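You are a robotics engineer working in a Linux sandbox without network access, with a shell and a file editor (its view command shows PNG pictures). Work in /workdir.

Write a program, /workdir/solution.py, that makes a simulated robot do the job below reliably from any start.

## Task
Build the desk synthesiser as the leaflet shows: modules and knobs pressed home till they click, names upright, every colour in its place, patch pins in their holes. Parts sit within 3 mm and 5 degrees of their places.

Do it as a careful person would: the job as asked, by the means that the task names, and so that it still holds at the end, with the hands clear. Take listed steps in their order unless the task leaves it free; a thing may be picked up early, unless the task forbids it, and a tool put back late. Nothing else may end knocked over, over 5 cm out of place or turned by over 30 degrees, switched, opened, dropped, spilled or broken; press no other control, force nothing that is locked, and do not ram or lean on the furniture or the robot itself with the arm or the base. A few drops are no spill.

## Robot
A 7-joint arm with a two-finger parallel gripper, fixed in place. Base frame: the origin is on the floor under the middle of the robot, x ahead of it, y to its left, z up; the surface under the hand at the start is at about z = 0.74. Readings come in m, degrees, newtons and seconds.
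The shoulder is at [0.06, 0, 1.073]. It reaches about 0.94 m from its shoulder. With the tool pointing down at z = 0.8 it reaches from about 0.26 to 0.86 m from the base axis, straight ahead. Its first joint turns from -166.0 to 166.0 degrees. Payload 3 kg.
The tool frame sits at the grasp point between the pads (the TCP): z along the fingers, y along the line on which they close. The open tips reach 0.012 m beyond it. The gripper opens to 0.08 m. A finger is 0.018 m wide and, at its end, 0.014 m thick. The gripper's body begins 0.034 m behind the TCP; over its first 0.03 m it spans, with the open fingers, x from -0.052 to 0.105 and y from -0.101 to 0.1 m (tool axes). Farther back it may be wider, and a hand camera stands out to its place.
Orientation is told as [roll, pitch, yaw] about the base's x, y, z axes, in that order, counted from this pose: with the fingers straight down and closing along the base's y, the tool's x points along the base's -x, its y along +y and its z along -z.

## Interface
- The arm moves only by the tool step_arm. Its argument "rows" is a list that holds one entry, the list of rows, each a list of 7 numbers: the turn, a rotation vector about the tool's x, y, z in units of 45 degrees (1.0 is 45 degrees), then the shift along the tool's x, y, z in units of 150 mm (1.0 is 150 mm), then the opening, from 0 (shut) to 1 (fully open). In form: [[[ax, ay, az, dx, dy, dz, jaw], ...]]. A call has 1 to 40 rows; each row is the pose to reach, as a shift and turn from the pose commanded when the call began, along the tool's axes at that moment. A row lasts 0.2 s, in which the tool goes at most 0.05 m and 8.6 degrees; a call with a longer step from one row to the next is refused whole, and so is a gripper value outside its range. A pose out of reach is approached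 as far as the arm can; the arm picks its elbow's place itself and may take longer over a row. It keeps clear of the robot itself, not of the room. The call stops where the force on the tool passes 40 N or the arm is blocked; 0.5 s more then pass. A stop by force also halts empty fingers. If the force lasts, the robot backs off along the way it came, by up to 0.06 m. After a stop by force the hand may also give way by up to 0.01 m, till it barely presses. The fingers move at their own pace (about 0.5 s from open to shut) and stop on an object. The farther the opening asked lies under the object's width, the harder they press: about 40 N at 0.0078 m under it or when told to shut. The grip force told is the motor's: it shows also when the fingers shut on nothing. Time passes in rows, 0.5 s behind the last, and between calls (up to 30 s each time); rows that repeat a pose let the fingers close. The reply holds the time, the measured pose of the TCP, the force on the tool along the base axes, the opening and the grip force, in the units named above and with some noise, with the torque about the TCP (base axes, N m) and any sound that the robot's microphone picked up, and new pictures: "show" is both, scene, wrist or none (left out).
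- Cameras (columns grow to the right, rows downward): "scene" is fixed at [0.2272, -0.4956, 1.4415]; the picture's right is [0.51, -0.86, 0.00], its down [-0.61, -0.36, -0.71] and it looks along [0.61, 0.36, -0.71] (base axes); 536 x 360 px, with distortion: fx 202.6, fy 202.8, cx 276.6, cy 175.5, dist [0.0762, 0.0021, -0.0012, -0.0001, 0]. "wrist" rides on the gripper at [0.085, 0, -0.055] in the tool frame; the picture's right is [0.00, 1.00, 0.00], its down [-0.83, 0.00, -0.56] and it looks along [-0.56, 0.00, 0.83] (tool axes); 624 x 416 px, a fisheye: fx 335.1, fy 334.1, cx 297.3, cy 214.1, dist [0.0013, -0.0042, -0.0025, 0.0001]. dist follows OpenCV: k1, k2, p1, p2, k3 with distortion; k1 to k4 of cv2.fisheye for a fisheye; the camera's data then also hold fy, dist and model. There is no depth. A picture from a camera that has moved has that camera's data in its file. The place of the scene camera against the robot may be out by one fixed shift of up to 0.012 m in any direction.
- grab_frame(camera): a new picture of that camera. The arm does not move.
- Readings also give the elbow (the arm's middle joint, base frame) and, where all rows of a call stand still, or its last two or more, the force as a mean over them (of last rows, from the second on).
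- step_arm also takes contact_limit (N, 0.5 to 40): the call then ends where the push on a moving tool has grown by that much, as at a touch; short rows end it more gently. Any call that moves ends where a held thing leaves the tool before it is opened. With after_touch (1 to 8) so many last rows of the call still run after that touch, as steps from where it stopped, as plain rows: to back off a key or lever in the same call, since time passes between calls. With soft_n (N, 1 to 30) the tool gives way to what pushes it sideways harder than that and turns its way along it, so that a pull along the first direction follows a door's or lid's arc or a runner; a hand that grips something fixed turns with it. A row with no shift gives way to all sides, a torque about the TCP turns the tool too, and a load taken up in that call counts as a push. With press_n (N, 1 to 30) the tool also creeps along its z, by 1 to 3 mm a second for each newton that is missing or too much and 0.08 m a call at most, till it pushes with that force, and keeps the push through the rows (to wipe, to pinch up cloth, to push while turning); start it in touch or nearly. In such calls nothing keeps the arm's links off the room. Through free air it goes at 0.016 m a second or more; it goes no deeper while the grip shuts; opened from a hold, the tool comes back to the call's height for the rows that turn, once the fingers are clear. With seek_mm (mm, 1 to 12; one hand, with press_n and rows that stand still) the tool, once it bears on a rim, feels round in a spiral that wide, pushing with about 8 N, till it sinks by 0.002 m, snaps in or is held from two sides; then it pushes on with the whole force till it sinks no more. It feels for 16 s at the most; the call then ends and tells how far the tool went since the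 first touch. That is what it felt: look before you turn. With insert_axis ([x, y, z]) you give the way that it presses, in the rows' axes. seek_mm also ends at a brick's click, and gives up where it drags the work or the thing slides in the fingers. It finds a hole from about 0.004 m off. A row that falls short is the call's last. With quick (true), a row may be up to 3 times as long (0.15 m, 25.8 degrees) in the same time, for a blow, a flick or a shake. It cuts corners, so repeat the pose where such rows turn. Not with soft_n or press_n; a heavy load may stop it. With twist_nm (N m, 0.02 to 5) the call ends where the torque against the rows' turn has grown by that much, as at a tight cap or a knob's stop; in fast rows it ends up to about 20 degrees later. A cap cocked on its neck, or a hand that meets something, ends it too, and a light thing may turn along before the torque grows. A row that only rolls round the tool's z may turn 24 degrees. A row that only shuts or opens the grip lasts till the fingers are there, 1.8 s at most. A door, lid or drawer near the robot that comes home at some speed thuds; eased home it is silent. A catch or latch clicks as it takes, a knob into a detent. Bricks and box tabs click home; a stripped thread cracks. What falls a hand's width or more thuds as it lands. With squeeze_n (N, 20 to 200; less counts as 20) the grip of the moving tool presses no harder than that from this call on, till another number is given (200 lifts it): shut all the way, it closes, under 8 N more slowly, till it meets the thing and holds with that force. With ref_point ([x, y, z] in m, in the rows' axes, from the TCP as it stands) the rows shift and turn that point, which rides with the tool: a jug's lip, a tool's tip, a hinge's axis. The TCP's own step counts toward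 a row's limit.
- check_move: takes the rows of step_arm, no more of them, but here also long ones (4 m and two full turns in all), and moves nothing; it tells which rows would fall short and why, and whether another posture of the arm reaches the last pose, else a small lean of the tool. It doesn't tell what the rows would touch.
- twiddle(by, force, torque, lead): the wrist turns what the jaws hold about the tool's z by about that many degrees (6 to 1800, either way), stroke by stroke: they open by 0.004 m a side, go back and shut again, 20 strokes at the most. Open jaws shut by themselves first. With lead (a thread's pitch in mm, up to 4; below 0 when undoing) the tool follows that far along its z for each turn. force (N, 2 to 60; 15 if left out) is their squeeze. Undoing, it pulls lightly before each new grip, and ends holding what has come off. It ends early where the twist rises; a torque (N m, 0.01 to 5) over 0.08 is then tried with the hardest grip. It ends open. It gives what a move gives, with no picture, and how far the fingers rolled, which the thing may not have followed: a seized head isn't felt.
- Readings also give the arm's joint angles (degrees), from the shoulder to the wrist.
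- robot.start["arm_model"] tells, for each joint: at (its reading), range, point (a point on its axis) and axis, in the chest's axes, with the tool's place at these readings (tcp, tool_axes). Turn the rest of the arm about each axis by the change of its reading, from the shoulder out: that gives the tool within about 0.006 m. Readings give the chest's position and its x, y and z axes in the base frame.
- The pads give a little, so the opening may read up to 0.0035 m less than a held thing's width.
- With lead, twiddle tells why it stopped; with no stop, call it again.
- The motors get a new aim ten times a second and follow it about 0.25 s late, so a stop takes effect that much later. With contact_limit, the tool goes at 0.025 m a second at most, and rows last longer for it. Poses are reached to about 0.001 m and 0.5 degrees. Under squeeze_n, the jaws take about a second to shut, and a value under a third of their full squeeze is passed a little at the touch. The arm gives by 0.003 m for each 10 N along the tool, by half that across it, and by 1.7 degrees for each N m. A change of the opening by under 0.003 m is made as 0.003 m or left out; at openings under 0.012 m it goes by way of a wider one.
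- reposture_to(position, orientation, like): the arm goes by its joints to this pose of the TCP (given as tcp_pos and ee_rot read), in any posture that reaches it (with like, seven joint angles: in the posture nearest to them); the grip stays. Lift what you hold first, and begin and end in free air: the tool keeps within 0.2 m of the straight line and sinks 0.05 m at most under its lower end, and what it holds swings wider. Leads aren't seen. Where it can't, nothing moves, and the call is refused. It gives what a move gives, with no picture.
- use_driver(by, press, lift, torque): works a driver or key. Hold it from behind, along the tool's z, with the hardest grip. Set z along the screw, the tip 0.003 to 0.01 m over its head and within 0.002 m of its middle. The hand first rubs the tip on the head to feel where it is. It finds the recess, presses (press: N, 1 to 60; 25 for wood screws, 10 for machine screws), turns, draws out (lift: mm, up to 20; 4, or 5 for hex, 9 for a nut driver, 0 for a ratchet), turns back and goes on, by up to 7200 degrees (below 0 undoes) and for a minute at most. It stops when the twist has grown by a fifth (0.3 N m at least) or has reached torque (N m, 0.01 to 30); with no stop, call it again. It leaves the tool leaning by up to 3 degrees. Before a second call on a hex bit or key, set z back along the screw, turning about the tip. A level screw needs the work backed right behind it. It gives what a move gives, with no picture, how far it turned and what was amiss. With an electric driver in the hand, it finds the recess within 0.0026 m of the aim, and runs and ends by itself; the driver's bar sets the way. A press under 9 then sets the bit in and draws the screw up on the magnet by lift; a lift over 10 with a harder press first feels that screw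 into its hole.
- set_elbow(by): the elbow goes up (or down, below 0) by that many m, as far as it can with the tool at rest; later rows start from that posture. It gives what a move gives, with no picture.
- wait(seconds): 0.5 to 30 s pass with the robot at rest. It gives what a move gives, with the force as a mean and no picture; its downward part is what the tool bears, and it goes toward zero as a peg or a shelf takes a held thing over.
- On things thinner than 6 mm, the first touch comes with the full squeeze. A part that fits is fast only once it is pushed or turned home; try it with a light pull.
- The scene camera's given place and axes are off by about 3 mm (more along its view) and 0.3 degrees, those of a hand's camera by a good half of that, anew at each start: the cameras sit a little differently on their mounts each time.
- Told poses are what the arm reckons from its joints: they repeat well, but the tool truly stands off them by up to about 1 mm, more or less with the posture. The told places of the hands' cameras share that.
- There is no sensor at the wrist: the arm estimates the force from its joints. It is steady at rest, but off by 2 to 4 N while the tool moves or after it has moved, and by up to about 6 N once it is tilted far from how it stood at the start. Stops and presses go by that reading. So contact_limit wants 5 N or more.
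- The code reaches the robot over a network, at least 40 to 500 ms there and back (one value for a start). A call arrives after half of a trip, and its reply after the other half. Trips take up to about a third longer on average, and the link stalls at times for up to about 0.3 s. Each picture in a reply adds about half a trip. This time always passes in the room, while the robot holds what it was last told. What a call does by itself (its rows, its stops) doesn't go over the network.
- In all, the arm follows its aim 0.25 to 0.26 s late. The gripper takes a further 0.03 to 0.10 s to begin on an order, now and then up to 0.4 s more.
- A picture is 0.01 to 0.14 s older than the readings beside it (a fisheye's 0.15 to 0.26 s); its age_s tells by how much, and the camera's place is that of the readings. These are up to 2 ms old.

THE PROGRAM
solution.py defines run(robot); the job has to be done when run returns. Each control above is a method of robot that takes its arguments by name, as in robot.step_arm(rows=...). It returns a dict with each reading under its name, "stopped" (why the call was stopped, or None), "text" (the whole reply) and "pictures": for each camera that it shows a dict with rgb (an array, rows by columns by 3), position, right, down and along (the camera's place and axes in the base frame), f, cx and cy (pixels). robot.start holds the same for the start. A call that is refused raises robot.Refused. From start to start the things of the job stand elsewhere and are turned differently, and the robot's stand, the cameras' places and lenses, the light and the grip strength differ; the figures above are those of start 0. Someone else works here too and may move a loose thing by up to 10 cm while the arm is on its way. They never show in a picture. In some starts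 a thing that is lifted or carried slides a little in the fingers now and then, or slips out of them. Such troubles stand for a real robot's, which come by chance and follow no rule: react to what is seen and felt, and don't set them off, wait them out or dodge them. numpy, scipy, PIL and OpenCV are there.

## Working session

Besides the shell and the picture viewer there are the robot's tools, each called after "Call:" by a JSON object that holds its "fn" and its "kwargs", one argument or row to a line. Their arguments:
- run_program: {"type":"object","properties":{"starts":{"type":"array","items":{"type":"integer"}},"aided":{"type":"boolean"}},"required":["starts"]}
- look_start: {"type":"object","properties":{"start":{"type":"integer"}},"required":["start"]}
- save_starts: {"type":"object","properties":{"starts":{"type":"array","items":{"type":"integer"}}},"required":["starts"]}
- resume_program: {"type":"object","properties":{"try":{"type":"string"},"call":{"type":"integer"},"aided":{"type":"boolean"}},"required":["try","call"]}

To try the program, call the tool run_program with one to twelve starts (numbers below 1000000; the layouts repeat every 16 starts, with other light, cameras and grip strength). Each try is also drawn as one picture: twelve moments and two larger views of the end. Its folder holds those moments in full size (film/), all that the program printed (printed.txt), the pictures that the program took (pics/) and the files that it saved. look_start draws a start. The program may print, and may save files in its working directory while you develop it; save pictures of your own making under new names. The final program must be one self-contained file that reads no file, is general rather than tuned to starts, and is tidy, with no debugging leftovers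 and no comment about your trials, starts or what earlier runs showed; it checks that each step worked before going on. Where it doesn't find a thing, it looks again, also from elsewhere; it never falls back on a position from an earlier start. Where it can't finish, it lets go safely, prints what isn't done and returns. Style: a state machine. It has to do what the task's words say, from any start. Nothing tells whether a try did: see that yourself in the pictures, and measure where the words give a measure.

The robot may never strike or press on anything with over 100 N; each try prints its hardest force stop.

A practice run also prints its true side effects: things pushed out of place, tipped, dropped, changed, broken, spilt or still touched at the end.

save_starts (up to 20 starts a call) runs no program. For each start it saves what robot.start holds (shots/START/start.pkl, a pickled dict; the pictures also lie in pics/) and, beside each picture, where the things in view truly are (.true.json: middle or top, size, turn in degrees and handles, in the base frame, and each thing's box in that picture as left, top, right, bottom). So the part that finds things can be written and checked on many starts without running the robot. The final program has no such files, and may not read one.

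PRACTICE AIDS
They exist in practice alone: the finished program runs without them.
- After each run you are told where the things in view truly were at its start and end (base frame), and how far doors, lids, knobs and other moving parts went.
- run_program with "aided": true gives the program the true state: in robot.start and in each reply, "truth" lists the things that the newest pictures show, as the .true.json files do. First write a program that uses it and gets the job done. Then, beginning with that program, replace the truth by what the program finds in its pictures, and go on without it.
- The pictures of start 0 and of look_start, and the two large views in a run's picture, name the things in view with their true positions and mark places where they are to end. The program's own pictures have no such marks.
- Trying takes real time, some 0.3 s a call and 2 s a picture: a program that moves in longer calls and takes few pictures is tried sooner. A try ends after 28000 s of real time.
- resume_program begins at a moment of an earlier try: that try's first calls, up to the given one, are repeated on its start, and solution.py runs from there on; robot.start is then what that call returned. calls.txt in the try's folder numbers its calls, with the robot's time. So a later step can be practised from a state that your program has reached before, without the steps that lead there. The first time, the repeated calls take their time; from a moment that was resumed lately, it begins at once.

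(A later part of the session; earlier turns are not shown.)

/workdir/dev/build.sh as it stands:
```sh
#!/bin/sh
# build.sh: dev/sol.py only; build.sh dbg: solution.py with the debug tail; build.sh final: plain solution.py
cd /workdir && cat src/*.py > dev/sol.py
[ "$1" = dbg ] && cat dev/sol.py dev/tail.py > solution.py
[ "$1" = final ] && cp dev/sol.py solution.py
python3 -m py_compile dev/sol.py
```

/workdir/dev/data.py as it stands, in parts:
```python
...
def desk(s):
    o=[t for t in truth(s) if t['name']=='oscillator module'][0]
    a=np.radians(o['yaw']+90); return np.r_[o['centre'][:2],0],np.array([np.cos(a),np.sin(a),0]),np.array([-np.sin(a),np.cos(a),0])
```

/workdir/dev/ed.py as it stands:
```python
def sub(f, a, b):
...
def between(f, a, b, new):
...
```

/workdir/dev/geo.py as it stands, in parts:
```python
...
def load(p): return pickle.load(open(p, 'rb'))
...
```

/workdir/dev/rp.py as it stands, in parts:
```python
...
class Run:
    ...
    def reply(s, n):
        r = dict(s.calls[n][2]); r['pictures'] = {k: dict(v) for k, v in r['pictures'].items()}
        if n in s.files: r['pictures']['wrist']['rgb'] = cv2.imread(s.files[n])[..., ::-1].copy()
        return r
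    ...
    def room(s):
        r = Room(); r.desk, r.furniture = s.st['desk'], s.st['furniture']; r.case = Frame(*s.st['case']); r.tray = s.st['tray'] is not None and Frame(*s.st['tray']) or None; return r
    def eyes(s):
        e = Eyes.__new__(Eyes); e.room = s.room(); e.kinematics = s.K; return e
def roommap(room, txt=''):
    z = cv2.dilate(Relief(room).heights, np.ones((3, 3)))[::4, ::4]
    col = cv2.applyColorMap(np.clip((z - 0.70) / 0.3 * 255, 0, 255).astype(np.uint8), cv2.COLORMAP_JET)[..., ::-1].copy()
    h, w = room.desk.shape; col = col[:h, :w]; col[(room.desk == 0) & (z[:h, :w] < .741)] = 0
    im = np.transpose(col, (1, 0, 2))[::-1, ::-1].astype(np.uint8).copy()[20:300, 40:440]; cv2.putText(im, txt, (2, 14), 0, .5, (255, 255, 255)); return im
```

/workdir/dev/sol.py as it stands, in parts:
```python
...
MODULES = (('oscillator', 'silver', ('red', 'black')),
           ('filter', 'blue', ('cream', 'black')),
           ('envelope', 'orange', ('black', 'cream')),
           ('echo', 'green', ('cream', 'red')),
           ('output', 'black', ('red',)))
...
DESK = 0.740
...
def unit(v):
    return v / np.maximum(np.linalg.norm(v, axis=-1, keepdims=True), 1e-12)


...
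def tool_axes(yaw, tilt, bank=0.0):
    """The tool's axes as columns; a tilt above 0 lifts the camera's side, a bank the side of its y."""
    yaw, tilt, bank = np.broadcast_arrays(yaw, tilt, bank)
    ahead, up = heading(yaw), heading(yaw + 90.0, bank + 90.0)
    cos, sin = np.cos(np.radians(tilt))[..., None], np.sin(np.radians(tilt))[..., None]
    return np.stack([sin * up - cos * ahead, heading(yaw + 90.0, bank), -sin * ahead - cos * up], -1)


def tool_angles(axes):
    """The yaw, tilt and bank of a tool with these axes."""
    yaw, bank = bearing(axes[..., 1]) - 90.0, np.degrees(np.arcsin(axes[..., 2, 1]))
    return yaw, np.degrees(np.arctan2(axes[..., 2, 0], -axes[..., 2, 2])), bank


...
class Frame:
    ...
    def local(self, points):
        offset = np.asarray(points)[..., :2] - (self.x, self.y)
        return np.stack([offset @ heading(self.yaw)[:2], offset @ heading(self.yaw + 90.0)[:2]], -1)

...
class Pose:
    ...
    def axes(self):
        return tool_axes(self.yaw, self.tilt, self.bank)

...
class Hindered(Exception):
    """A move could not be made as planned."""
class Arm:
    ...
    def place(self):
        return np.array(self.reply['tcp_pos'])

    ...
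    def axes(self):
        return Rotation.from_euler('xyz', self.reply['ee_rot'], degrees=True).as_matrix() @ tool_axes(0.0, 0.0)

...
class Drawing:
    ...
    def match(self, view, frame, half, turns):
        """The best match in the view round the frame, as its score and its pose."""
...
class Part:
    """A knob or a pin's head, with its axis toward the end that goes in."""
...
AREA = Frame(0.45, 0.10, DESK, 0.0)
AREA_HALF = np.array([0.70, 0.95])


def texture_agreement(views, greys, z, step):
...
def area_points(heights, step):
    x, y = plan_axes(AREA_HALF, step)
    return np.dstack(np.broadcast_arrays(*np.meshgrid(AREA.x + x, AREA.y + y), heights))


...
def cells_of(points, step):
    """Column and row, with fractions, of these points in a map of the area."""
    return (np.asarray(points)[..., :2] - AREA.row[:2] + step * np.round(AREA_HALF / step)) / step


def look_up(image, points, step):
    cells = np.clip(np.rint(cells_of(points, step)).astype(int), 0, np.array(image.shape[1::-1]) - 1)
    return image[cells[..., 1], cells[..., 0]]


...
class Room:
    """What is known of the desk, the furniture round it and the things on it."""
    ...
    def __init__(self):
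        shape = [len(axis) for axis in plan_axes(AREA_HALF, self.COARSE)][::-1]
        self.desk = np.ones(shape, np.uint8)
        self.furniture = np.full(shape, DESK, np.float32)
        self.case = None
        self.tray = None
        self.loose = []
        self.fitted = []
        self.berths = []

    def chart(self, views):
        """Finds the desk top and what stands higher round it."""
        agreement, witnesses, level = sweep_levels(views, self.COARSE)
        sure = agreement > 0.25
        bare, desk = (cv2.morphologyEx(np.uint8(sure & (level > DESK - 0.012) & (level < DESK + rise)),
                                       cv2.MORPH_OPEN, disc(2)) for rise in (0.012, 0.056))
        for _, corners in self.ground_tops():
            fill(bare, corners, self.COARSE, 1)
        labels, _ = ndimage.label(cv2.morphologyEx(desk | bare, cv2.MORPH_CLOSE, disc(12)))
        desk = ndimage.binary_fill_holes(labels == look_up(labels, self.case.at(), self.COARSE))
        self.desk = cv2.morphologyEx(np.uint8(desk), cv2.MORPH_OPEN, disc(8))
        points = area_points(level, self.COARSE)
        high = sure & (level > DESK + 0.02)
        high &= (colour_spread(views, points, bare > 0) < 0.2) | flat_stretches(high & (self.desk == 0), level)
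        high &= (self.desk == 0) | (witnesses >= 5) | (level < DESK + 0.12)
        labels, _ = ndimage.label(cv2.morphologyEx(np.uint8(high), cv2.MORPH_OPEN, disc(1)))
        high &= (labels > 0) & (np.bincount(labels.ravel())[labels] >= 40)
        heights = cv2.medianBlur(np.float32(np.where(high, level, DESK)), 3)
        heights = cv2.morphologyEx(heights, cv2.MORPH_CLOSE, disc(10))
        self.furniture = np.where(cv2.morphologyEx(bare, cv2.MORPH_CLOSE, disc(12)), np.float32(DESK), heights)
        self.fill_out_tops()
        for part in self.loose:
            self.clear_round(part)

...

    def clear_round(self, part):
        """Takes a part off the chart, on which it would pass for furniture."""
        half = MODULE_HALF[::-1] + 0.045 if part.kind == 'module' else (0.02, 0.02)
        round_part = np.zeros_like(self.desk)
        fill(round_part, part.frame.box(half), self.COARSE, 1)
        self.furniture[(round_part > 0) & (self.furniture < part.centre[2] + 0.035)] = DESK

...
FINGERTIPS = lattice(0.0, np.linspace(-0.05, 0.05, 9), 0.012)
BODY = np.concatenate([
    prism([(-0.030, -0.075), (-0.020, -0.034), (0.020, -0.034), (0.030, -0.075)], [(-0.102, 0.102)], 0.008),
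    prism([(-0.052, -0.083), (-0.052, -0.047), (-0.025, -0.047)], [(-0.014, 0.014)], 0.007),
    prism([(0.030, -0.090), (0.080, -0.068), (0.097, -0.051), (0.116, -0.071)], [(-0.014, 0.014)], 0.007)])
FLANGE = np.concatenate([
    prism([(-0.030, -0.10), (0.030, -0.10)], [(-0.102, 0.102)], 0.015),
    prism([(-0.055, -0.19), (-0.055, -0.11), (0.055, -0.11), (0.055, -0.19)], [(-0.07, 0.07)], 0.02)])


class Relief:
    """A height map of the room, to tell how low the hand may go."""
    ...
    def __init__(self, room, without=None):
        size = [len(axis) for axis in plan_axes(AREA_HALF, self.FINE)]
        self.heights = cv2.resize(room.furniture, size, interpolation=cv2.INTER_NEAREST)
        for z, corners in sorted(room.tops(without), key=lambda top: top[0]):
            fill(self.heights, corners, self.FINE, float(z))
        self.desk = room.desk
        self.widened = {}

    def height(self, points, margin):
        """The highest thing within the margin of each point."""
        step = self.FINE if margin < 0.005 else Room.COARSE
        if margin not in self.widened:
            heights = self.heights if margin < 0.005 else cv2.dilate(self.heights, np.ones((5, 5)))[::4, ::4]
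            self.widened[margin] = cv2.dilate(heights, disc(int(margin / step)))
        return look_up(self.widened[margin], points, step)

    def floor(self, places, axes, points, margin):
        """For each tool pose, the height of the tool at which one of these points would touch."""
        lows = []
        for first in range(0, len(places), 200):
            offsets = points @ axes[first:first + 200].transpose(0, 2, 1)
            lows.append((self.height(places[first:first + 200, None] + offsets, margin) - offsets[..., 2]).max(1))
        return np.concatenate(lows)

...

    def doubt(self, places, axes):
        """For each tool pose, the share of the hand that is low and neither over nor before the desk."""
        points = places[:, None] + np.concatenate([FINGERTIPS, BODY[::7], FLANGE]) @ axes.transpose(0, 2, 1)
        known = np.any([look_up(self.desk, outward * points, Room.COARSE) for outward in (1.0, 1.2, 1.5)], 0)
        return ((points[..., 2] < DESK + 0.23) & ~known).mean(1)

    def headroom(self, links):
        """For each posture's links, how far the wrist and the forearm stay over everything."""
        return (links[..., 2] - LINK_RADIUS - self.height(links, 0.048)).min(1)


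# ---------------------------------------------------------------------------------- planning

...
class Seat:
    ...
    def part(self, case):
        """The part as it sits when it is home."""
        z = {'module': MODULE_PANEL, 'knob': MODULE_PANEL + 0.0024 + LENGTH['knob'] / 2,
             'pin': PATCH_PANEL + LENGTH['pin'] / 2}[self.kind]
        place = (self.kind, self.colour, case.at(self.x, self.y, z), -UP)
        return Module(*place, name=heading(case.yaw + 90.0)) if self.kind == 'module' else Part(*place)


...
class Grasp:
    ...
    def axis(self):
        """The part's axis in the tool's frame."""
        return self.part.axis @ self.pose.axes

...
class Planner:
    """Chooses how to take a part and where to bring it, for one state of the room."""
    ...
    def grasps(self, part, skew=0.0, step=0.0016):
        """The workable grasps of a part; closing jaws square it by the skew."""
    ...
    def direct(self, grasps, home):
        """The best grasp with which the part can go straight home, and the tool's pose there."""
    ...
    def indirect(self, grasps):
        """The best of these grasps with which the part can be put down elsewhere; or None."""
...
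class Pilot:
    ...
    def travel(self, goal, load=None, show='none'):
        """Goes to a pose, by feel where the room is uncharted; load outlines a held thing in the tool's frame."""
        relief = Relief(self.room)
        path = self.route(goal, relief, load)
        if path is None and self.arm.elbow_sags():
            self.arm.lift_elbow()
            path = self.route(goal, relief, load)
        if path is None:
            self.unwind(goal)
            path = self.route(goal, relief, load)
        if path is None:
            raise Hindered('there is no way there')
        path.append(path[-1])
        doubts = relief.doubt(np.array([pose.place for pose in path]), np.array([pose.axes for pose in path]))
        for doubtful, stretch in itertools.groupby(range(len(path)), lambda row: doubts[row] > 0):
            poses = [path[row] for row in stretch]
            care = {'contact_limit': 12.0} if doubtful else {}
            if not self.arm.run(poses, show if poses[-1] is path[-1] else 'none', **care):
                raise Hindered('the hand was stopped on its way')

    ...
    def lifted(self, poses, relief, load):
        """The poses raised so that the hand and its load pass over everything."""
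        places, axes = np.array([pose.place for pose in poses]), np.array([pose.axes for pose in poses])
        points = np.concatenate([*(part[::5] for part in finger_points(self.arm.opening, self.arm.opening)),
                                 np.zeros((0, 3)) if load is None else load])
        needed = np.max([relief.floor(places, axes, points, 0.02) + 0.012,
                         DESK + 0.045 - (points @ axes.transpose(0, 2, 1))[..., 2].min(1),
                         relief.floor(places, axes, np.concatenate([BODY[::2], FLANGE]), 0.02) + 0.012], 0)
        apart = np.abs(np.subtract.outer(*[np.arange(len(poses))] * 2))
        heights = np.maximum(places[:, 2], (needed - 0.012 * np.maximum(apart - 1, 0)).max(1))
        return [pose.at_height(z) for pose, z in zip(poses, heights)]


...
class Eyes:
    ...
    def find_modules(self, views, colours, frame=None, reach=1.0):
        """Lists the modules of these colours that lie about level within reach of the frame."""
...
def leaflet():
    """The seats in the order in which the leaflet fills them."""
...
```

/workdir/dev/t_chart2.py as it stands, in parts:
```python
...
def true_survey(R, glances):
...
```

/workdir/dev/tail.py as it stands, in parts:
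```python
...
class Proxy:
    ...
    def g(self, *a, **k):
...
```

```bash
cd /workdir/dev; cat > e4.py <<'EOF'
from ed import *
sub('40_room', """        self.furniture = np.full(shape, DESK, np.float32)
        self.case = None
""", """        self.unknown = np.zeros(shape, bool)
        self.furniture = np.full(shape, DESK, np.float32)
        self.case = None
""")
sub('40_room', """        points = area_points(level, self.COARSE)
        high = sure""", """        points = area_points(level, self.COARSE)
        self.unknown = ~np.any([look_up(self.desk, outward * points, self.COARSE) for outward in (1.0, 1.2, 1.5)], 0)
        high = sure""")
sub('40_room', '''        """Finds the desk top and what stands higher round it."""''',
 '''        """Finds the desk top and what stands higher round it; ground beside and behind it counts as unknown."""''')
sub('40_room', '''    def clear_round(self, part):''', '''    def shun(self, place):
        """Takes the unknown ground round a place where the hand has met something for furniture."""
        near = np.linalg.norm(area_points(DESK, self.COARSE)[..., :2] - place[:2], axis=-1) < 0.2
        self.furniture[near & self.unknown & (self.furniture < WARY_HEIGHT)] = WARY_HEIGHT

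    def clear_round(self, part):''')
sub('40_room', """AREA_HALF = np.array([0.70, 0.95])
""", """AREA_HALF = np.array([0.70, 0.95])
WARY_HEIGHT = DESK + 0.125
""")
sub('40_room', """        self.desk = room.desk
        self.widened""", """        self.unknown = room.unknown
        self.widened""")
sub('40_room', """[(-0.07, 0.07)], 0.02)])
""", """[(-0.07, 0.07)], 0.02)])
HAND = np.concatenate([FINGERTIPS, BODY[::7], FLANGE])
""")
between('40_room', "    def doubt(self, places, axes):", "    def headroom", '''    def doubt(self, places, axes):
        """For each tool pose, the share of the hand that is low over unknown ground."""
        points = places[:, None] + HAND @ axes.transpose(0, 2, 1)
        return ((points[..., 2] < DESK + 0.23) & look_up(self.unknown, points, Room.COARSE)).mean(1)

    def wary_floor(self, places, axes):
        """Like floor, for the whole hand, if the unknown ground were all furniture."""
        offsets = HAND @ axes.transpose(0, 2, 1)
        unknown = look_up(self.unknown, places[:, None] + offsets, Room.COARSE)
        return (np.where(unknown, WARY_HEIGHT, DESK) - offsets[..., 2]).max(1)

''')
sub('48_hand', """                         DESK + 0.045 - (points @ axes.transpose(0, 2, 1))[..., 2].min(1),
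""", """                         DESK + 0.045 - (points @ axes.transpose(0, 2, 1))[..., 2].min(1),
                         relief.wary_floor(places, axes) + 0.015,
""")
sub('48_hand', """                raise Hindered('the hand was stopped on its way')""", """                if self.arm.reply['stopped'] and 'reach' not in self.arm.reply['stopped']:
                    self.room.shun(self.arm.place)
                raise Hindered('the hand was stopped on its way')""")
EOF
cat ed.py; PYTHONPATH=. python e4.py; cd ..; sh dev/build.sh; cat dev/tail.py; grep -h -o "stopped in row [0-9]*: [a-z ]\{0,50\}" runs/02*/log.txt | sed 's/row [0-9]*/row N/' | sort | uniq -c
```

```text
def sub(f, a, b):
    f='/workdir/src/'+f+('' if f.endswith('.py') else '.py'); s=open(f).read(); assert s.count(a)==1,(f,a,s.count(a)); open(f,'w').write(s.replace(a,b))
def between(f, a, b, new):
    f='/workdir/src/'+f+('' if f.endswith('.py') else '.py'); s=open(f).read(); assert s.count(a)==1,(f,a,s.count(a)); i=s.index(a); j=s.index(b,i+1) if b else len(s); open(f,'w').write(s[:i]+new+s[j:])


# ---- dev tail ----
import pickle, time, traceback, functools
np.set_printoptions(suppress=True, precision=4, linewidth=200)
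LOG, NOTES = [], []
QUIET = ('clock', 'tcp_pos', 'ee_rot', 'wrist_force', 'moment', 'grip_width', 'finger_force', 'joint angles', 'elbow', 'chest position', 'chest axes', 'mean force', "joints allow a turn about the tool's z of")
def strip(r):
    r = dict(r); r['pictures'] = {k: {a: b for a, b in v.items() if a != 'rgb'} for k, v in r.get('pictures', {}).items()}; return r
class Proxy:
    def __init__(s, robot):
        s.r, s.start, s.Refused, s.calls = robot, robot.start, robot.Refused, [('start', {}, strip(robot.start))]
    def __getattr__(s, name):
        def call(**kw):
            try: r = getattr(s.r, name)(**kw)
            except s.Refused as e:
                s.calls.append((name, kw, str(e))); LOG.append(f'    #{len(s.calls)-1} REFUSED {e}'); raise
            s.calls.append((name, kw, strip(r)))
            extra = [l for l in r['text'].split('\n') if l.split(':')[0] not in QUIET and 'picture' not in l[:12]]
            o = ' '.join(f'{k}={v}' for k, v in kw.items() if k in ('contact_limit', 'press_n', 'seek_mm')) + (' PIC' if r.get('pictures') else '')
            LOG.append(f"    #{len(s.calls)-1} {name[:4]} n{len(kw.get('rows',[[]])[0])} {o} t{r['clock']:.0f} {r['tcp_pos']} F{r['wrist_force']} w{r['grip_width']} {r['stopped'] or ''} {' | '.join(extra)[:260]}")
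            return r
        return call
def pp(p): return p and f'{p.colour} {p.kind} {p.centre.round(4)} ax{p.axis.round(2)} q{p.quality:.2f} f{p.failures}' + (f' slant {p.slant:.0f} yaw {p.frame.yaw:.0f}' if p.kind == 'module' else '')
def traced(name, fn):
    @functools.wraps(fn)
    def g(self, *a, **k):
        LOG.append(f'{name} [{self.seat and self.seat.name} try {self.seat and self.seat.tries}]'); t0 = time.process_time()
        if name in ('after_slip', 'back_off', 'search_again', 'press_home', 'give_up_part', 'nudge', 'adopt'): NOTES.append(f'{name}@{len(self.arm.robot.calls)}')
        try: r = fn(self, *a, **k)
        except (Slipped, Hindered) as e: LOG.append(f'  !! {e!r}'); raise
        if name in ('inspect', 'choose'): LOG.append(f'  part {pp(self.part)}')
        if name == 'inspect' and r.__name__ == 'choose': NOTES.append(f'gone@{len(self.arm.robot.calls)}')
        if name == 'grip' and r.__name__ == 'inspect': NOTES.append(f'missed@{len(self.arm.robot.calls)}')
        if name == 'insert' and r.__name__ == 'set_down': NOTES.append(f'noentry@{len(self.arm.robot.calls)}')
        if name == 'insert': LOG.append(f'  held off{self.grasp.offset.round(4)}')
        if name == 'check' and self.seat not in self.room.fitted: NOTES.append(f'unseen@{len(self.arm.robot.calls)}')
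        if name == 'plan' and self.grasp: g_ = self.grasp; LOG.append(f'  grasp {g_.pose.place.round(4)} yaw {g_.pose.yaw:.0f} tilt {g_.pose.tilt:.0f} bank {g_.pose.bank:.0f} open {g_.opening:.3f} c{g_.centre.round(4)} lean {g_.lean:.0f} v{g_.value:.2f} -> {self.home and self.home.centre}')
        if name in ('calibrate', 'check'): LOG.append(f'  case {self.room.case.row} mount {self.eyes.mount}')
        if name in ('find_parts', 'search_again', 'after_slip'): LOG.append(f'  tray {self.room.tray.row}'); LOG.extend('  loose ' + pp(p) for p in sorted(self.room.loose, key=lambda p: (p.kind, p.colour)))
        if time.process_time() - t0 > 4: LOG.append(f'  cpu {time.process_time() - t0:.0f}')
        return r
    return g
for _n in 'find_case calibrate find_parts search_again choose inspect adopt give_up_part plan nudge grip insert press_home check set_down after_slip back_off review finish'.split():
    if hasattr(Job, _n): setattr(Job, _n, traced(_n, getattr(Job, _n)))
_unwind = Pilot.unwind
def _u(self, goal): NOTES.append(f'unwind@{len(self.arm.robot.calls)}'); return _unwind(self, goal)
Pilot.unwind = _u
_ft = Eyes.follow_tray
def _f(self, views):
    old = self.room.tray; _ft(self, views)
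    if self.room.tray is not old: LOG.append(f'  tray shifted {(self.room.tray.row - old.row).round(4)}')
Eyes.follow_tray = _f
def run(robot):
    px = Proxy(robot); job = Job(px); t0 = time.time()
    try: job.run()
    except Exception: LOG.append(traceback.format_exc()); print(traceback.format_exc()[-700:])
    open('log.txt', 'w').write('\n'.join(LOG) + '\n'); pickle.dump(px.calls, open('calls.pkl', 'wb'))
    pickle.dump(dict(mount=job.eyes.mount, white=job.eyes.white, desk=job.room.desk, furniture=job.room.furniture, case=job.room.case and job.room.case.row, tray=job.room.tray and job.room.tray.row), open('state.pkl', 'wb'))
    print('fitted', len(job.room.fitted), 'calls', len(px.calls), 'real', round(time.time() - t0), 'MB', __import__('resource').getrusage(0).ru_maxrss // 1024, 'pops', job.arm.pops, *NOTES[:25])
    742 stopped in row N: it sank and bears again
    858 stopped in row N: the force on the tool changed by as much as was as
     50 stopped in row N: the force on the tool passed its limit at 
     34 stopped in row N: the held thing left the tool
```

```bash
cd /workdir/dev; cat t_chart2.py; python - <<'EOF'
import pickle,glob,collections,re
c=collections.Counter()
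for f in sorted(glob.glob('/workdir/runs/02[0-4]*/calls.pkl')):
    for x in pickle.load(open(f,'rb')):
        r=x[2]
        if isinstance(r,dict):
            s=r.get('stopped')
            t='OOR' if 'out of reach' in r.get('text','') else ''
            if s or t: c[(re.sub(r'[-0-9.]+','N',str(s))[:110],t)]+=1
for k,v in c.most_common(): print(v,k)
EOF
```

```text
from t_sw import *
from multiprocessing import Pool
def true_survey(R, glances):
    L=open(R.d+'log.txt').read().split('\n')
    def first(name):
        i=[k for k,l in enumerate(L) if l.startswith(name)][0]
        return int([l for l in L[i:] if l.startswith('    #')][0].split()[0][1:])
    a,b,c=first('calibrate'),first('find_parts'),first('choose')
    ns=[n for n,m in zip(R.pics,R.pics[1:]) if n<c and np.linalg.norm(np.subtract(R.calls[n][2]['tcp_pos'],R.calls[m][2]['tcp_pos']))>0.004]
    over=[n for n in ns if n<a]; cal=[n for n in ns if a<=n<b][1:-1]; close=[n for n in ns if n>=b]
    over=over if glances else over[-8:]
    return [R.view(n) for n in over+cal],[R.view(n) for n in close]
def one(st):
    R=Run(st); out=st
    for g in (False,):
        V,C=true_survey(R,g); room=R.room(); e=R.eyes(); e.room=room; room.chart(V+C)
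        out+=' | '+' '.join(f'{p.colour[:2]}{p.quality:.2f}' for p in sorted(room.loose,key=lambda p:p.colour))
    room.loose=[]; rel=Relief(room)
    ns=[i for i,c in enumerate(R.calls) if not isinstance(c[2],str)]
    P=np.array([R.calls[i][2]['tcp_pos'] for i in ns]); A=np.array([Rotation.from_euler('xyz',R.calls[i][2]['ee_rot'],degrees=True).as_matrix()@tool_axes(0.,0.) for i in ns])
    old=Relief(R.room())
    print(out,'doubt',(old.doubt(P,A)>0).sum(),(rel.doubt(P,A)>0).sum(),'inside',(old.floor(P,A,BODY,.005)>P[:,2]+.003).sum(),(rel.floor(P,A,BODY,.005)>P[:,2]+.003).sum(),flush=True)
    return cv2.resize(roommap(room,st[-2:]),(256,179),interpolation=cv2.INTER_AREA)
if __name__=='__main__':
    ims=Pool(2).map(one,sys.argv[1:],1)
    while len(ims)%5: ims.append(0*ims[0])
    cv2.imwrite('/workdir/v/a.png',np.vstack([np.hstack(ims[i:i+5]) for i in range(0,len(ims),5)])[...,::-1])
485 ('None', 'OOR')
429 ('stopped in row N: the force on the tool changed by as much as was asked; the commanded pose now lies on the ro', '')
371 ('stopped in row N: it sank and bears again, or is held from two sides; the commanded pose is now the measured o', '')
25 ('stopped in row N: the force on the tool passed its limit at N N (the readings are from after the stop); the co', '')
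17 ('stopped in row N: the held thing left the tool; the commanded pose is now the measured one', '')
1 ('the force on the tool passed its limit at N N (the readings are from after the stop); the commanded pose is no', '')
```

```bash
cd /workdir/dev; python - <<'EOF'
import pickle,glob,collections,re
c=collections.Counter()
for f in sorted(glob.glob('/workdir/runs/02[0-4]*/calls.pkl')):
    for x in pickle.load(open(f,'rb')):
        r=x[2]
        if isinstance(r,dict) and 'out of reach' in r.get('text',''):
            l=[l for l in r['text'].split('\n') if 'out of reach' in l][0]
            c[(x[0],tuple(k for k in x[1] if k not in('rows','show')),re.sub(r'[-0-9.]+','N',l)[:200])]+=1
for k,v in c.most_common(): print(v,k)
EOF
```

```text
485 ('set_elbow', ('by',), 'out of reach, approached as far as the arm can: row N')
```

```bash
cd /workdir/dev; cat > e4.py <<'EOF'
from ed import *
sub('48_hand', """if self.arm.reply['stopped'] and 'reach' not in self.arm.reply['stopped']:""", """if doubtful and self.arm.reply['stopped']:""")
EOF
PYTHONPATH=. python e4.py; cd ..; sh dev/build.sh; cd dev
sed -i 's/r.desk, r.furniture = s.st\[.desk.\], s.st\[.furniture.\];/r.desk, r.furniture = s.st["desk"], s.st["furniture"]; r.unknown = ~np.any([look_up(r.desk, o * area_points(DESK, .004), .004) for o in (1, 1.2, 1.5)], 0);/' rp.py
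cat > t_unk.py <<'EOF'
from t_chart2 import *
import sol, re
def one(st):
    R=Run(st); V,C=true_survey(R,False); f=R.d+'sweep.pkl'
    sol.sweep_levels=lambda *a: pickle.load(open(f,'rb'))
    room=R.room(); room.chart(V+C)
    tall=room.furniture>DESK+.06
    ns=[i for i,c in enumerate(R.calls) if not isinstance(c[2],str)]
    P=np.array([R.calls[i][2]['tcp_pos'] for i in ns]); A=np.array([Rotation.from_euler('xyz',R.calls[i][2]['ee_rot'],degrees=True).as_matrix()@tool_axes(0.,0.) for i in ns])
    rel=Relief(room)
    print(st, 'tall on known, off desk', (tall&~room.unknown&(room.desk==0)).sum(), 'tall', tall.sum(), 'wary', (rel.wary_floor(P,A)+.015>np.maximum(P[:,2],DESK+.05)).sum(), 'inside',(rel.floor(P,A,BODY,.005)>P[:,2]+.003).sum(), len(P),flush=True)
if __name__=='__main__':
    runs=sorted(os.path.basename(os.path.dirname(d)) for d in glob.glob('/workdir/runs/*/sweep.pkl'))
    Pool(2).map(one,runs,1)
EOF
OMP_NUM_THREADS=1 python t_unk.py
```

```text
017_start54 tall on known, off desk 0 tall 10158 wary 4 inside 6 416
018_start64 tall on known, off desk 0 tall 22471 wary 5 inside 4 388
018_start68 tall on known, off desk 0 tall 24261 wary 4 inside 0 351
018_start71 tall on known, off desk 0 tall 12295 wary 0 inside 0 402
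018_start73 tall on known, off desk 0 tall 25677 wary 0 inside 0 400
018_start74 tall on known, off desk 0 tall 18233 wary 0 inside 9 329
018_start77 tall on known, off desk 0 tall 22545 wary 4 inside 7 382
018_start78 tall on known, off desk 0 tall 10993 wary 4 inside 0 358
018_start79 tall on known, off desk 0 tall 16926 wary 0 inside 4 380
020_start50 tall on known, off desk 0 tall 17896 wary 11 inside 4 446
020_start56 tall on known, off desk 0 tall 11593 wary 9 inside 0 401
020_start59 tall on known, off desk 45 tall 11311 wary 15 inside 0 473
020_start76 tall on known, off desk 0 tall 25964 wary 3 inside 5 391
022_start48 tall on known, off desk 0 tall 18070 wary 37 inside 8 608
022_start49 tall on known, off desk 0 tall 12615 wary 8 inside 0 447
022_start51 tall on known, off desk 0 tall 27294 wary 5 inside 4 522
022_start53 tall on known, off desk 0 tall 8597 wary 27 inside 3 490
022_start57 tall on known, off desk 0 tall 22404 wary 5 inside 0 451
022_start58 tall on known, off desk 0 tall 19499 wary 3 inside 0 518
023_start81 tall on known, off desk 0 tall 25872 wary 0 inside 0 440
023_start83 tall on known, off desk 0 tall 25125 wary 0 inside 0 378
023_start82 tall on known, off desk 0 tall 16932 wary 5 inside 4 439
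023_start84 tall on known, off desk 0 tall 21214 wary 5 inside 0 377
023_start85 tall on known, off desk 0 tall 19241 wary 15 inside 3 459
023_start86 tall on known, off desk 0 tall 25137 wary 5 inside 3 428
024_start80 tall on known, off desk 0 tall 20693 wary 6 inside 4 409
024_start87 tall on known, off desk 0 tall 13874 wary 5 inside 4 392
024_start88 tall on known, off desk 0 tall 19226 wary 5 inside 0 368
024_start89 tall on known, off desk 0 tall 24806 wary 0 inside 0 381
024_start90 tall on known, off desk 0 tall 15421 wary 15 inside 18 486
024_start91 tall on known, off desk 0 tall 15867 wary 0 inside 0 409
024_start92 tall on known, off desk 0 tall 22546 wary 4 inside 8 435
024_start94 tall on known, off desk 0 tall 19180 wary 0 inside 4 389
024_start93 tall on known, off desk 0 tall 21990 wary 12 inside 0 429
024_start95 tall on known, off desk 0 tall 13863 wary 8 inside 0 396
```

```bash
cd /workdir/dev; cat > t_unk.py <<'EOF'
from t_chart2 import *
import sol, re
def one(st):
    R=Run(st); V,C=true_survey(R,False); f=R.d+'sweep.pkl'
    sol.sweep_levels=lambda *a: pickle.load(open(f,'rb'))
    room=R.room(); e=R.eyes(); e.room=room
    e.find_modules(V,[m[1] for m in MODULES]); room.chart(V+C)
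    ns=[i for i,c in enumerate(R.calls) if not isinstance(c[2],str)]
    P=np.array([R.calls[i][2]['tcp_pos'] for i in ns]); A=np.array([Rotation.from_euler('xyz',R.calls[i][2]['ee_rot'],degrees=True).as_matrix()@tool_axes(0.,0.) for i in ns])
    out=''
    for m in list(room.loose):
        pl=Planner(R.K,room,m); g=sorted(pl.grasps(m),key=lambda g:-g.value); seat=[s for s in leaflet() if s.kind=='module' and s.colour==m.colour][0]
        b,_=pl.direct(g,seat.part(room.case)); out+=f' {m.colour[:2]} {b.value if b else -9:.1f}'
    room.loose=[]; rel=Relief(room); ins=np.array(ns)[rel.floor(P,A,BODY,.005)>P[:,2]+.003]
    print(st,out,ins[:10],flush=True)
if __name__=='__main__':
    runs=sorted(os.path.basename(os.path.dirname(d)) for d in glob.glob('/workdir/runs/*/sweep.pkl'))
    Pool(2).map(one,runs,1)
EOF
time OMP_NUM_THREADS=1 python t_unk.py
```

```text
017_start54  bl 2.6 gr 2.6 si 2.6 or 2.6 bl 2.6 [240 241 242 243 256 257]
018_start64  si 2.6 bl 2.6 gr 2.6 bl 2.6 or 2.6 [170 171 172 173]
018_start68  bl 2.6 gr 2.5 si 2.5 or 2.5 bl 2.6 []
018_start71  bl 2.6 gr 2.6 si 2.6 or 2.6 bl 2.6 []
018_start73  or 2.6 gr 2.6 bl 2.6 bl 2.6 si 2.6 []
018_start74  gr 2.6 si 2.6 bl 2.6 or 2.6 bl 2.6 [164 203 204 205 216 217 218 219 283]
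018_start77  bl 2.6 gr 2.6 si 2.6 bl 2.6 or 2.6 [219 220 221 222 362 363 364]
018_start78  si 2.6 gr 2.6 or 2.6 bl 2.6 bl 2.6 []
018_start79  gr 2.6 bl 2.6 si 2.6 bl 2.6 or 2.6 [186 187 188 189]
020_start50  gr 2.6 bl 2.6 or 2.6 si 2.6 bl 2.6 [341 342 343 344]
020_start59  bl 2.6 si 2.6 gr 2.6 bl 2.6 or 2.4 []
020_start56  bl 2.6 si 2.6 or 2.5 gr 2.5 bl 2.6 []
020_start76  gr 2.6 bl 2.6 si 2.6 or 2.6 bl 2.6 [231 232 233 234 278]
022_start48  bl 2.6 or 2.6 gr 2.5 si 2.6 bl 2.6 [169 170 171 172 276 277 278 279]
022_start51  bl 2.6 gr 2.6 or 2.6 si 2.6 [387 388 389 390]
022_start49  gr 2.6 si 2.6 bl 2.6 or 2.3 bl 2.6 []
022_start57  bl 2.6 gr 2.6 or 2.6 si 2.6 bl 2.6 []
022_start53  bl 2.6 gr 2.6 si 2.6 or 2.6 bl 2.6 [357 358 359]
022_start58  bl 2.6 gr 2.6 si 2.6 or 2.6 bl 2.6 []
023_start81  bl 2.6 gr 2.6 si 2.6 or 2.3 bl 2.6 []
023_start82  bl 2.6 gr 2.6 si 2.6 or 2.1 bl 2.6 [347 348 349 350]
023_start83  bl 2.6 si 2.6 or 2.6 gr 2.6 []
023_start84  bl 2.6 gr 2.6 si 2.6 or 2.6 bl 2.6 []
023_start85  bl 2.6 gr 2.6 si 2.6 bl 2.6 or 2.6 [261 262 263]
023_start86  bl 2.5 gr 2.6 si 2.6 or 2.5 bl 2.5 [327 328 346]
024_start80  si 2.6 bl 2.6 bl 2.6 gr 2.6 or 2.6 [141 142 143 144]
024_start87  bl 2.6 si 2.6 gr 2.6 or 2.5 bl 2.6 [276 277 278 279]
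024_start88  bl 2.6 si 2.6 gr 2.6 or 2.5 bl 2.6 []
024_start89  gr 2.6 bl 2.6 or 2.6 bl 2.6 si 2.6 []
024_start90  bl 2.6 si 2.6 or 2.6 gr 2.6 bl 2.6 [202 221 227 233 239 315 316 317 318 387]
024_start91  bl 2.6 gr 2.6 si 2.6 bl 2.6 or 2.6 []
024_start92  gr 2.6 bl 2.6 si 2.6 or 2.5 bl 2.6 [234 235 236 237 412 413 414 415]
024_start93  si 2.6 bl 2.6 gr 2.6 or 2.5 bl 2.5 []
024_start94  gr 2.6 bl 2.6 si 2.6 or 2.6 bl 2.6 [265 266 267 268]
024_start95  bl 2.6 gr 2.6 si 2.6 bl 2.6 or 2.6 []
real	5m22.768s
user	10m18.792s
sys	0m4.146s
```

```bash
cd /workdir/dev; cat > a.py <<'EOF'
from t_chart2 import *
for st,ns in (('024_start80',[142]),('024_start87',[277]),('024_start92',[235,413]),('024_start94',[266]),('023_start82',[348]),('018_start74',[204,217])):
    R=Run(st); room=R.room(); room.furniture=room.furniture*0+np.float32(DESK); rel=Relief(room)
    for i in ns:
        P=np.array([R.calls[i][2]['tcp_pos']]); A=np.array([Rotation.from_euler('xyz',R.calls[i][2]['ee_rot'],degrees=True).as_matrix()@tool_axes(0.,0.)])
        print(st,i,P,np.round(tool_angles(A[0])),rel.floor(P,A,BODY,.005)-P[:,2],Relief(R.room()).floor(P,A,BODY,.005)-P[:,2], room.tray.local(P[0]))
EOF
OMP_NUM_THREADS=1 python a.py
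```

```text
024_start80 142 [[0.8143 0.0211 0.7564]] [-60.  -8.  -0.] [-0.032] [-0.032] [0.1249 0.0276]
024_start87 277 [[0.6607 0.0682 0.7553]] [-59. -16.   0.] [-0.0271] [-0.0271] [ 0.1352 -0.0014]
024_start92 235 [[0.7767 0.0537 0.7574]] [-45.  -8.  -0.] [-0.0476] [-0.0476] [ 0.1285 -0.027 ]
024_start92 413 [[0.8552 0.2001 0.7636]] [ 23. -16.   0.] [-0.0298] [-0.0298] [0.081  0.1322]
024_start94 266 [[ 0.8445 -0.0178  0.7565]] [-19. -32.  -0.] [-0.0017] [-0.0017] [ 0.1238 -0.0301]
023_start82 348 [[ 0.7651 -0.0396  0.7548]] [-32. -16.   0.] [-0.0315] [-0.0315] [ 0.132 -0.002]
018_start74 204 [[0.6499 0.0067 0.762 ]] [0. 0. 0.] [-0.0469] [-0.0469] [ 0.0704 -0.0501]
018_start74 217 [[0.6999 0.0596 0.7618]] [56.  0. -0.] [-0.0347] [-0.0347] [0.0681 0.0227]
```

```bash
cd /workdir/dev; cat > a.py <<'EOF'
from t_chart2 import *
import sol
def one(a):
    st,ns=a
    R=Run(st); V,C=true_survey(R,False); f=R.d+'sweep.pkl'
    sol.sweep_levels=lambda *a: pickle.load(open(f,'rb'))
    room=R.room(); room.chart(V+C); rel=Relief(room); im=roommap(room,st[-2:])
    H,W=room.desk.shape
    for i in ns:
        P=np.array(R.calls[i][2]['tcp_pos']); A=Rotation.from_euler('xyz',R.calls[i][2]['ee_rot'],degrees=True).as_matrix()@tool_axes(0.,0.)
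        pts=P+BODY@A.T; bad=rel.height(pts,.005)>pts[:,2]
        print(st,i,bad.sum(),rel.height(pts[bad],.005).max(),pts[bad].mean(0))
        for p,b in zip(pts,bad):
            c,r=cells_of(p,.004); im[int(W-1-c-20),int(H-1-r-40)]=(255,255,255) if b else (255,0,255)
    return im
ims=Pool(2).map(one,(('024_start80',[142]),('024_start87',[277]),('024_start92',[235,413]),('024_start94',[266]),('023_start82',[348]),('018_start74',[204,217])),1)
cv2.imwrite('/workdir/v/a.png',np.vstack([np.hstack(ims[i:i+3]) for i in (0,3)])[...,::-1])
EOF
OMP_NUM_THREADS=1 python a.py
```

```text
024_start87 277 6 0.86 [0.6883 0.0423 0.8168]
024_start92 235 28 0.865 [0.8061 0.0221 0.8213]
024_start92 413 8 0.865 [0.9033 0.1095 0.8199]
023_start82 348 3 0.865 [ 0.7891 -0.0707  0.8161]
024_start80 142 18 0.86 [ 0.8434 -0.012   0.8212]
024_start94 266 2 0.86 [ 0.811  -0.114   0.7962]
018_start74 204 1 0.865 [ 0.6801 -0.0954  0.8368]
018_start74 217 9 0.865 [ 0.7713 -0.0167  0.8118]
```

View /workdir/v/a.png

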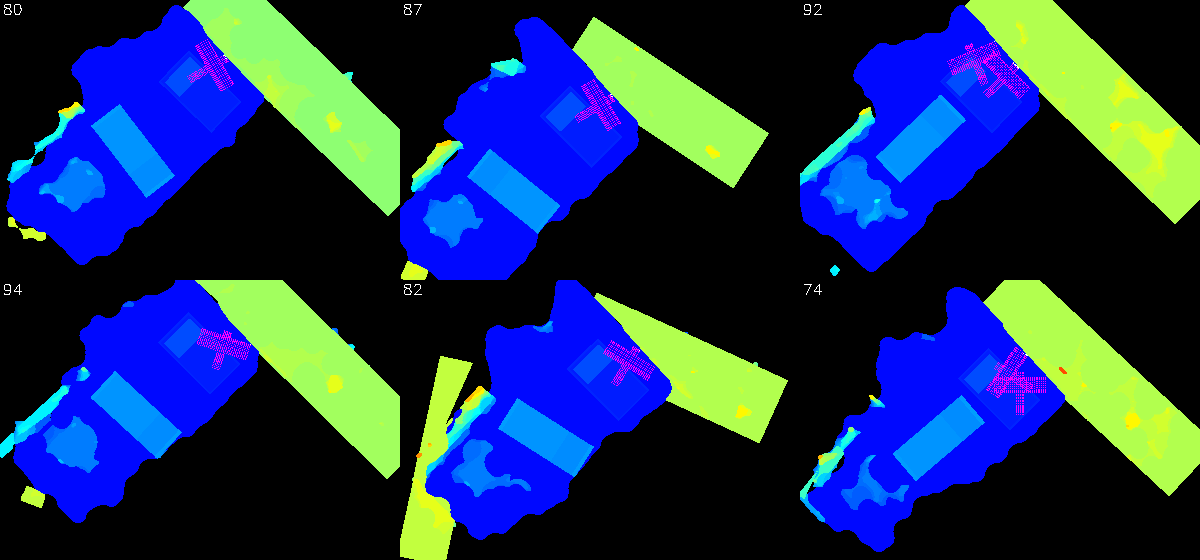

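```bash
cd /workdir/dev; cat > a.py <<'EOF'
from t_chart2 import *
import sol,re
def one(a):
    st,ns=a
    R=Run(st); V,C=true_survey(R,False); f=R.d+'sweep.pkl'
    sol.sweep_levels=lambda *a: pickle.load(open(f,'rb'))
    room=R.room(); room.chart(V+C); L=open(R.d+'log.txt').read().split('\n')
    for i in ns:
        k=[j for j,l in enumerate(L) if l.startswith(f'    #{i} ')][0]
        l=[l for l in L[:k] if l.startswith('  part ')][-1]
        m=re.match(r'  part (\w+) (\w+) \[(.*?)\] ax\[(.*?)\]',l); p=Part(m[2],m[1],np.array(m[3].split(),float),unit(np.array(m[4].split(),float)))
        out=f'{st} {i} {m[1]} {m[2]} {p.centre} {p.axis.round(2)}'
        for rm in (R.room(),room):
            pl=Planner(R.K,rm); g=sorted(pl.grasps(p),key=lambda g:-g.value)
            seat=[s for s in leaflet() if s.kind==p.kind][0]
            b,_=pl.direct(g,seat.part(rm.case)); ind=pl.indirect(g)
            out+=f' | n{len(g)} direct {b.value if b else -9:.1f} ind {ind.value if ind else -9:.1f}'
        d=cv2.distanceTransform(np.uint8(room.furniture<DESK+.06),cv2.DIST_L2,5)*.004
        print(out,'to bench',look_up(d,p.centre,.004).round(3),flush=True)
Pool(2).map(one,(('024_start80',[142]),('024_start87',[277]),('024_start92',[235,413]),('024_start94',[266]),('023_start82',[348]),('018_start74',[204,217]),('024_start90',[202,316]),('017_start54',[241]),('018_start64',[171]),('018_start77',[220,363]),('018_start79',[187]),('020_start50',[342]),('020_start76',[232]),('022_start48',[170,277]),('022_start51',[388])),1)
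EOF
OMP_NUM_THREADS=1 python a.py
```

```text
024_start80 142 cream knob [0.8127 0.0242 0.7485] [-0. -0. -1.] | n184 direct 2.5 ind 2.5 | n100 direct 2.3 ind 2.3 to bench 0.054
024_start87 277 red pin [0.6652 0.0729 0.746 ] [-0.86 -0.52 -0.  ] | n38 direct -9.0 ind 2.0 | n28 direct -9.0 ind 1.9 to bench 0.045
024_start92 235 red knob [0.7745 0.0559 0.7485] [-0. -0. -1.] | n176 direct 2.4 ind 2.4 | n122 direct 2.3 ind 2.3 to bench 0.054
024_start92 413 green pin [0.8511 0.1982 0.752 ] [0.69 0.73 0.  ] | n4 direct -9.0 ind 0.9 | n4 direct -9.0 ind 0.9 to bench 0.112
024_start94 266 red pin [ 0.8502 -0.02    0.746 ] [-0.95  0.32  0.  ] | n30 direct -9.0 ind 1.8 | n22 direct -9.0 ind 1.7 to bench 0.05
023_start82 348 yellow pin [ 0.7679 -0.0412  0.746 ] [-0.99  0.13 -0.  ] | n0 direct -9.0 ind -9.0 | n0 direct -9.0 ind -9.0 to bench 0.048
018_start74 204 red knob [0.6498 0.0068 0.7545] [-0. -0. -1.] | n1038 direct 2.6 ind 2.6 | n688 direct 2.6 ind 2.6 to bench 0.106
024_start90 202 cream knob [0.7885 0.07   0.7485] [-0. -0. -1.] | n1666 direct 2.6 ind 2.6 | n146 direct 2.4 ind 2.4 to bench 0.062
018_start74 217 red pin [0.7087 0.0611 0.752 ] [-0.83  0.56  0.  ] | n32 direct -9.0 ind 1.6 | n6 direct -9.0 ind 1.5 to bench 0.104
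024_start90 316 red pin [0.7091 0.0614 0.752 ] [-0.84  0.55  0.  ] | n34 direct -9.0 ind 1.6 | n3 direct -9.0 ind 1.1 to bench 0.106
017_start54 241 red knob [0.7342 0.0543 0.7485] [-0. -0. -1.] | n393 direct 2.5 ind 2.5 | n339 direct 2.5 ind 2.5 to bench 0.087
018_start64 171 cream knob [0.8111 0.0252 0.7485] [-0. -0. -1.] | n178 direct 2.4 ind 2.4 | n92 direct 2.3 ind 2.3 to bench 0.054
018_start77 220 red knob [0.7992 0.0232 0.7485] [-0. -0. -1.] | n224 direct 2.2 ind 2.2 | n122 direct 2.3 ind 2.3 to bench 0.056
018_start77 363 green pin [0.8445 0.3241 0.746 ] [-0.55 -0.84 -0.  ] | n14 direct -9.0 ind 1.7 | n14 direct -9.0 ind 1.7 to bench 0.239
018_start79 187 cream knob [ 0.6215 -0.5681  0.7485] [-0. -0. -1.] | n128 direct 2.2 ind 2.2 | n78 direct 2.2 ind 2.2 to bench 0.048
020_start50 342 yellow pin [ 0.7666 -0.039   0.746 ] [-1.   0.1  0. ] | n0 direct -9.0 ind -9.0 | n0 direct -9.0 ind -9.0 to bench 0.039
020_start76 232 red knob [0.774  0.0568 0.7485] [-0. -0. -1.] | n174 direct 2.4 ind 2.4 | n126 direct 2.3 ind 2.3 to bench 0.054
022_start51 388 red pin [0.7883 0.078  0.746 ] [-0.36 -0.93 -0.  ] | n52 direct -9.0 ind 2.0 | n38 direct -9.0 ind 1.9 to bench 0.065multiprocessing.pool.RemoteTraceback: 
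"""
Traceback (most recent call last):
  File "/workdir/dev/a.py", line 14, in one
    pl=Planner(R.K,rm); g=sorted(pl.grasps(p),key=lambda g:-g.value)
                                 ~~~~~~~~~^^^
  File "/workdir/dev/sol.py", line 1511, in grasps
    for angles, width, base, endwise in grips(part, skew):
                                        ~~~~~^^^^^^^^^^^^
  File "/workdir/dev/sol.py", line 1482, in grips
    return tab_grips(part)
  File "/workdir/dev/sol.py", line 1468, in tab_grips
    closing = module.axes @ heading(turn)
              ^^^^^^^^^^^
AttributeError: 'Part' object has no attribute 'axes'. Did you mean: 'axis'?
"""

The above exception was the direct cause of the following exception:

Traceback (most recent call last):
  File "/workdir/dev/a.py", line 20, in <module>
    Pool(2).map(one,(('024_start80',[142]),('024_start87',[277]),('024_start92',[235,413]),('024_start94',[266]),('023_start82',[348]),('018_start74',[204,217]),('024_start90',[202,316]),('017_start54',[241]),('018_start64',[171]),('018_start77',[220,363]),('018_start79',[187]),('020_start50',[342]),('020_start76',[232]),('022_start48',[170,277]),('022_start51',[388])),1)
    ~~~~~~~~~~~^^^^^^^^^^^^^^^^^^^^^^^^^^^^^^^^^^^^^^^^^^^^^^^^^^^^^^^^^^^^^^^^^^^^^^^^^^^^^^^^^^^^^^^^^^^^^^^^^^^^^^^^^^^^^^^^^^^^^^^^^^^^^^^^^^^^^^^^^^^^^^^^^^^^^^^^^^^^^^^^^^^^^^^^^^^^^^^^^^^^^^^^^^^^^^^^^^^^^^^^^^^^^^^^^^^^^^^^^^^^^^^^^^^^^^^^^^^^^^^^^^^^^^^^^^^^^^^^^^^^^^^^^^^^^^^^^^^^^^^^^^^^^^^^^^^^^^^^^^^^^^^^^^^^^^^^^^^^^^^^^^^^^^^^^^^^^^^^^^^^^^^^^^^^^^^^^^^^^^^
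AttributeError: 'Part' object has no attribute 'axes'
```

```bash
cd /workdir; cp -r src src_025; sh dev/build.sh dbg; python -c "import ast;ast.parse(open('solution.py').read())"
```

```text
(no output)
```

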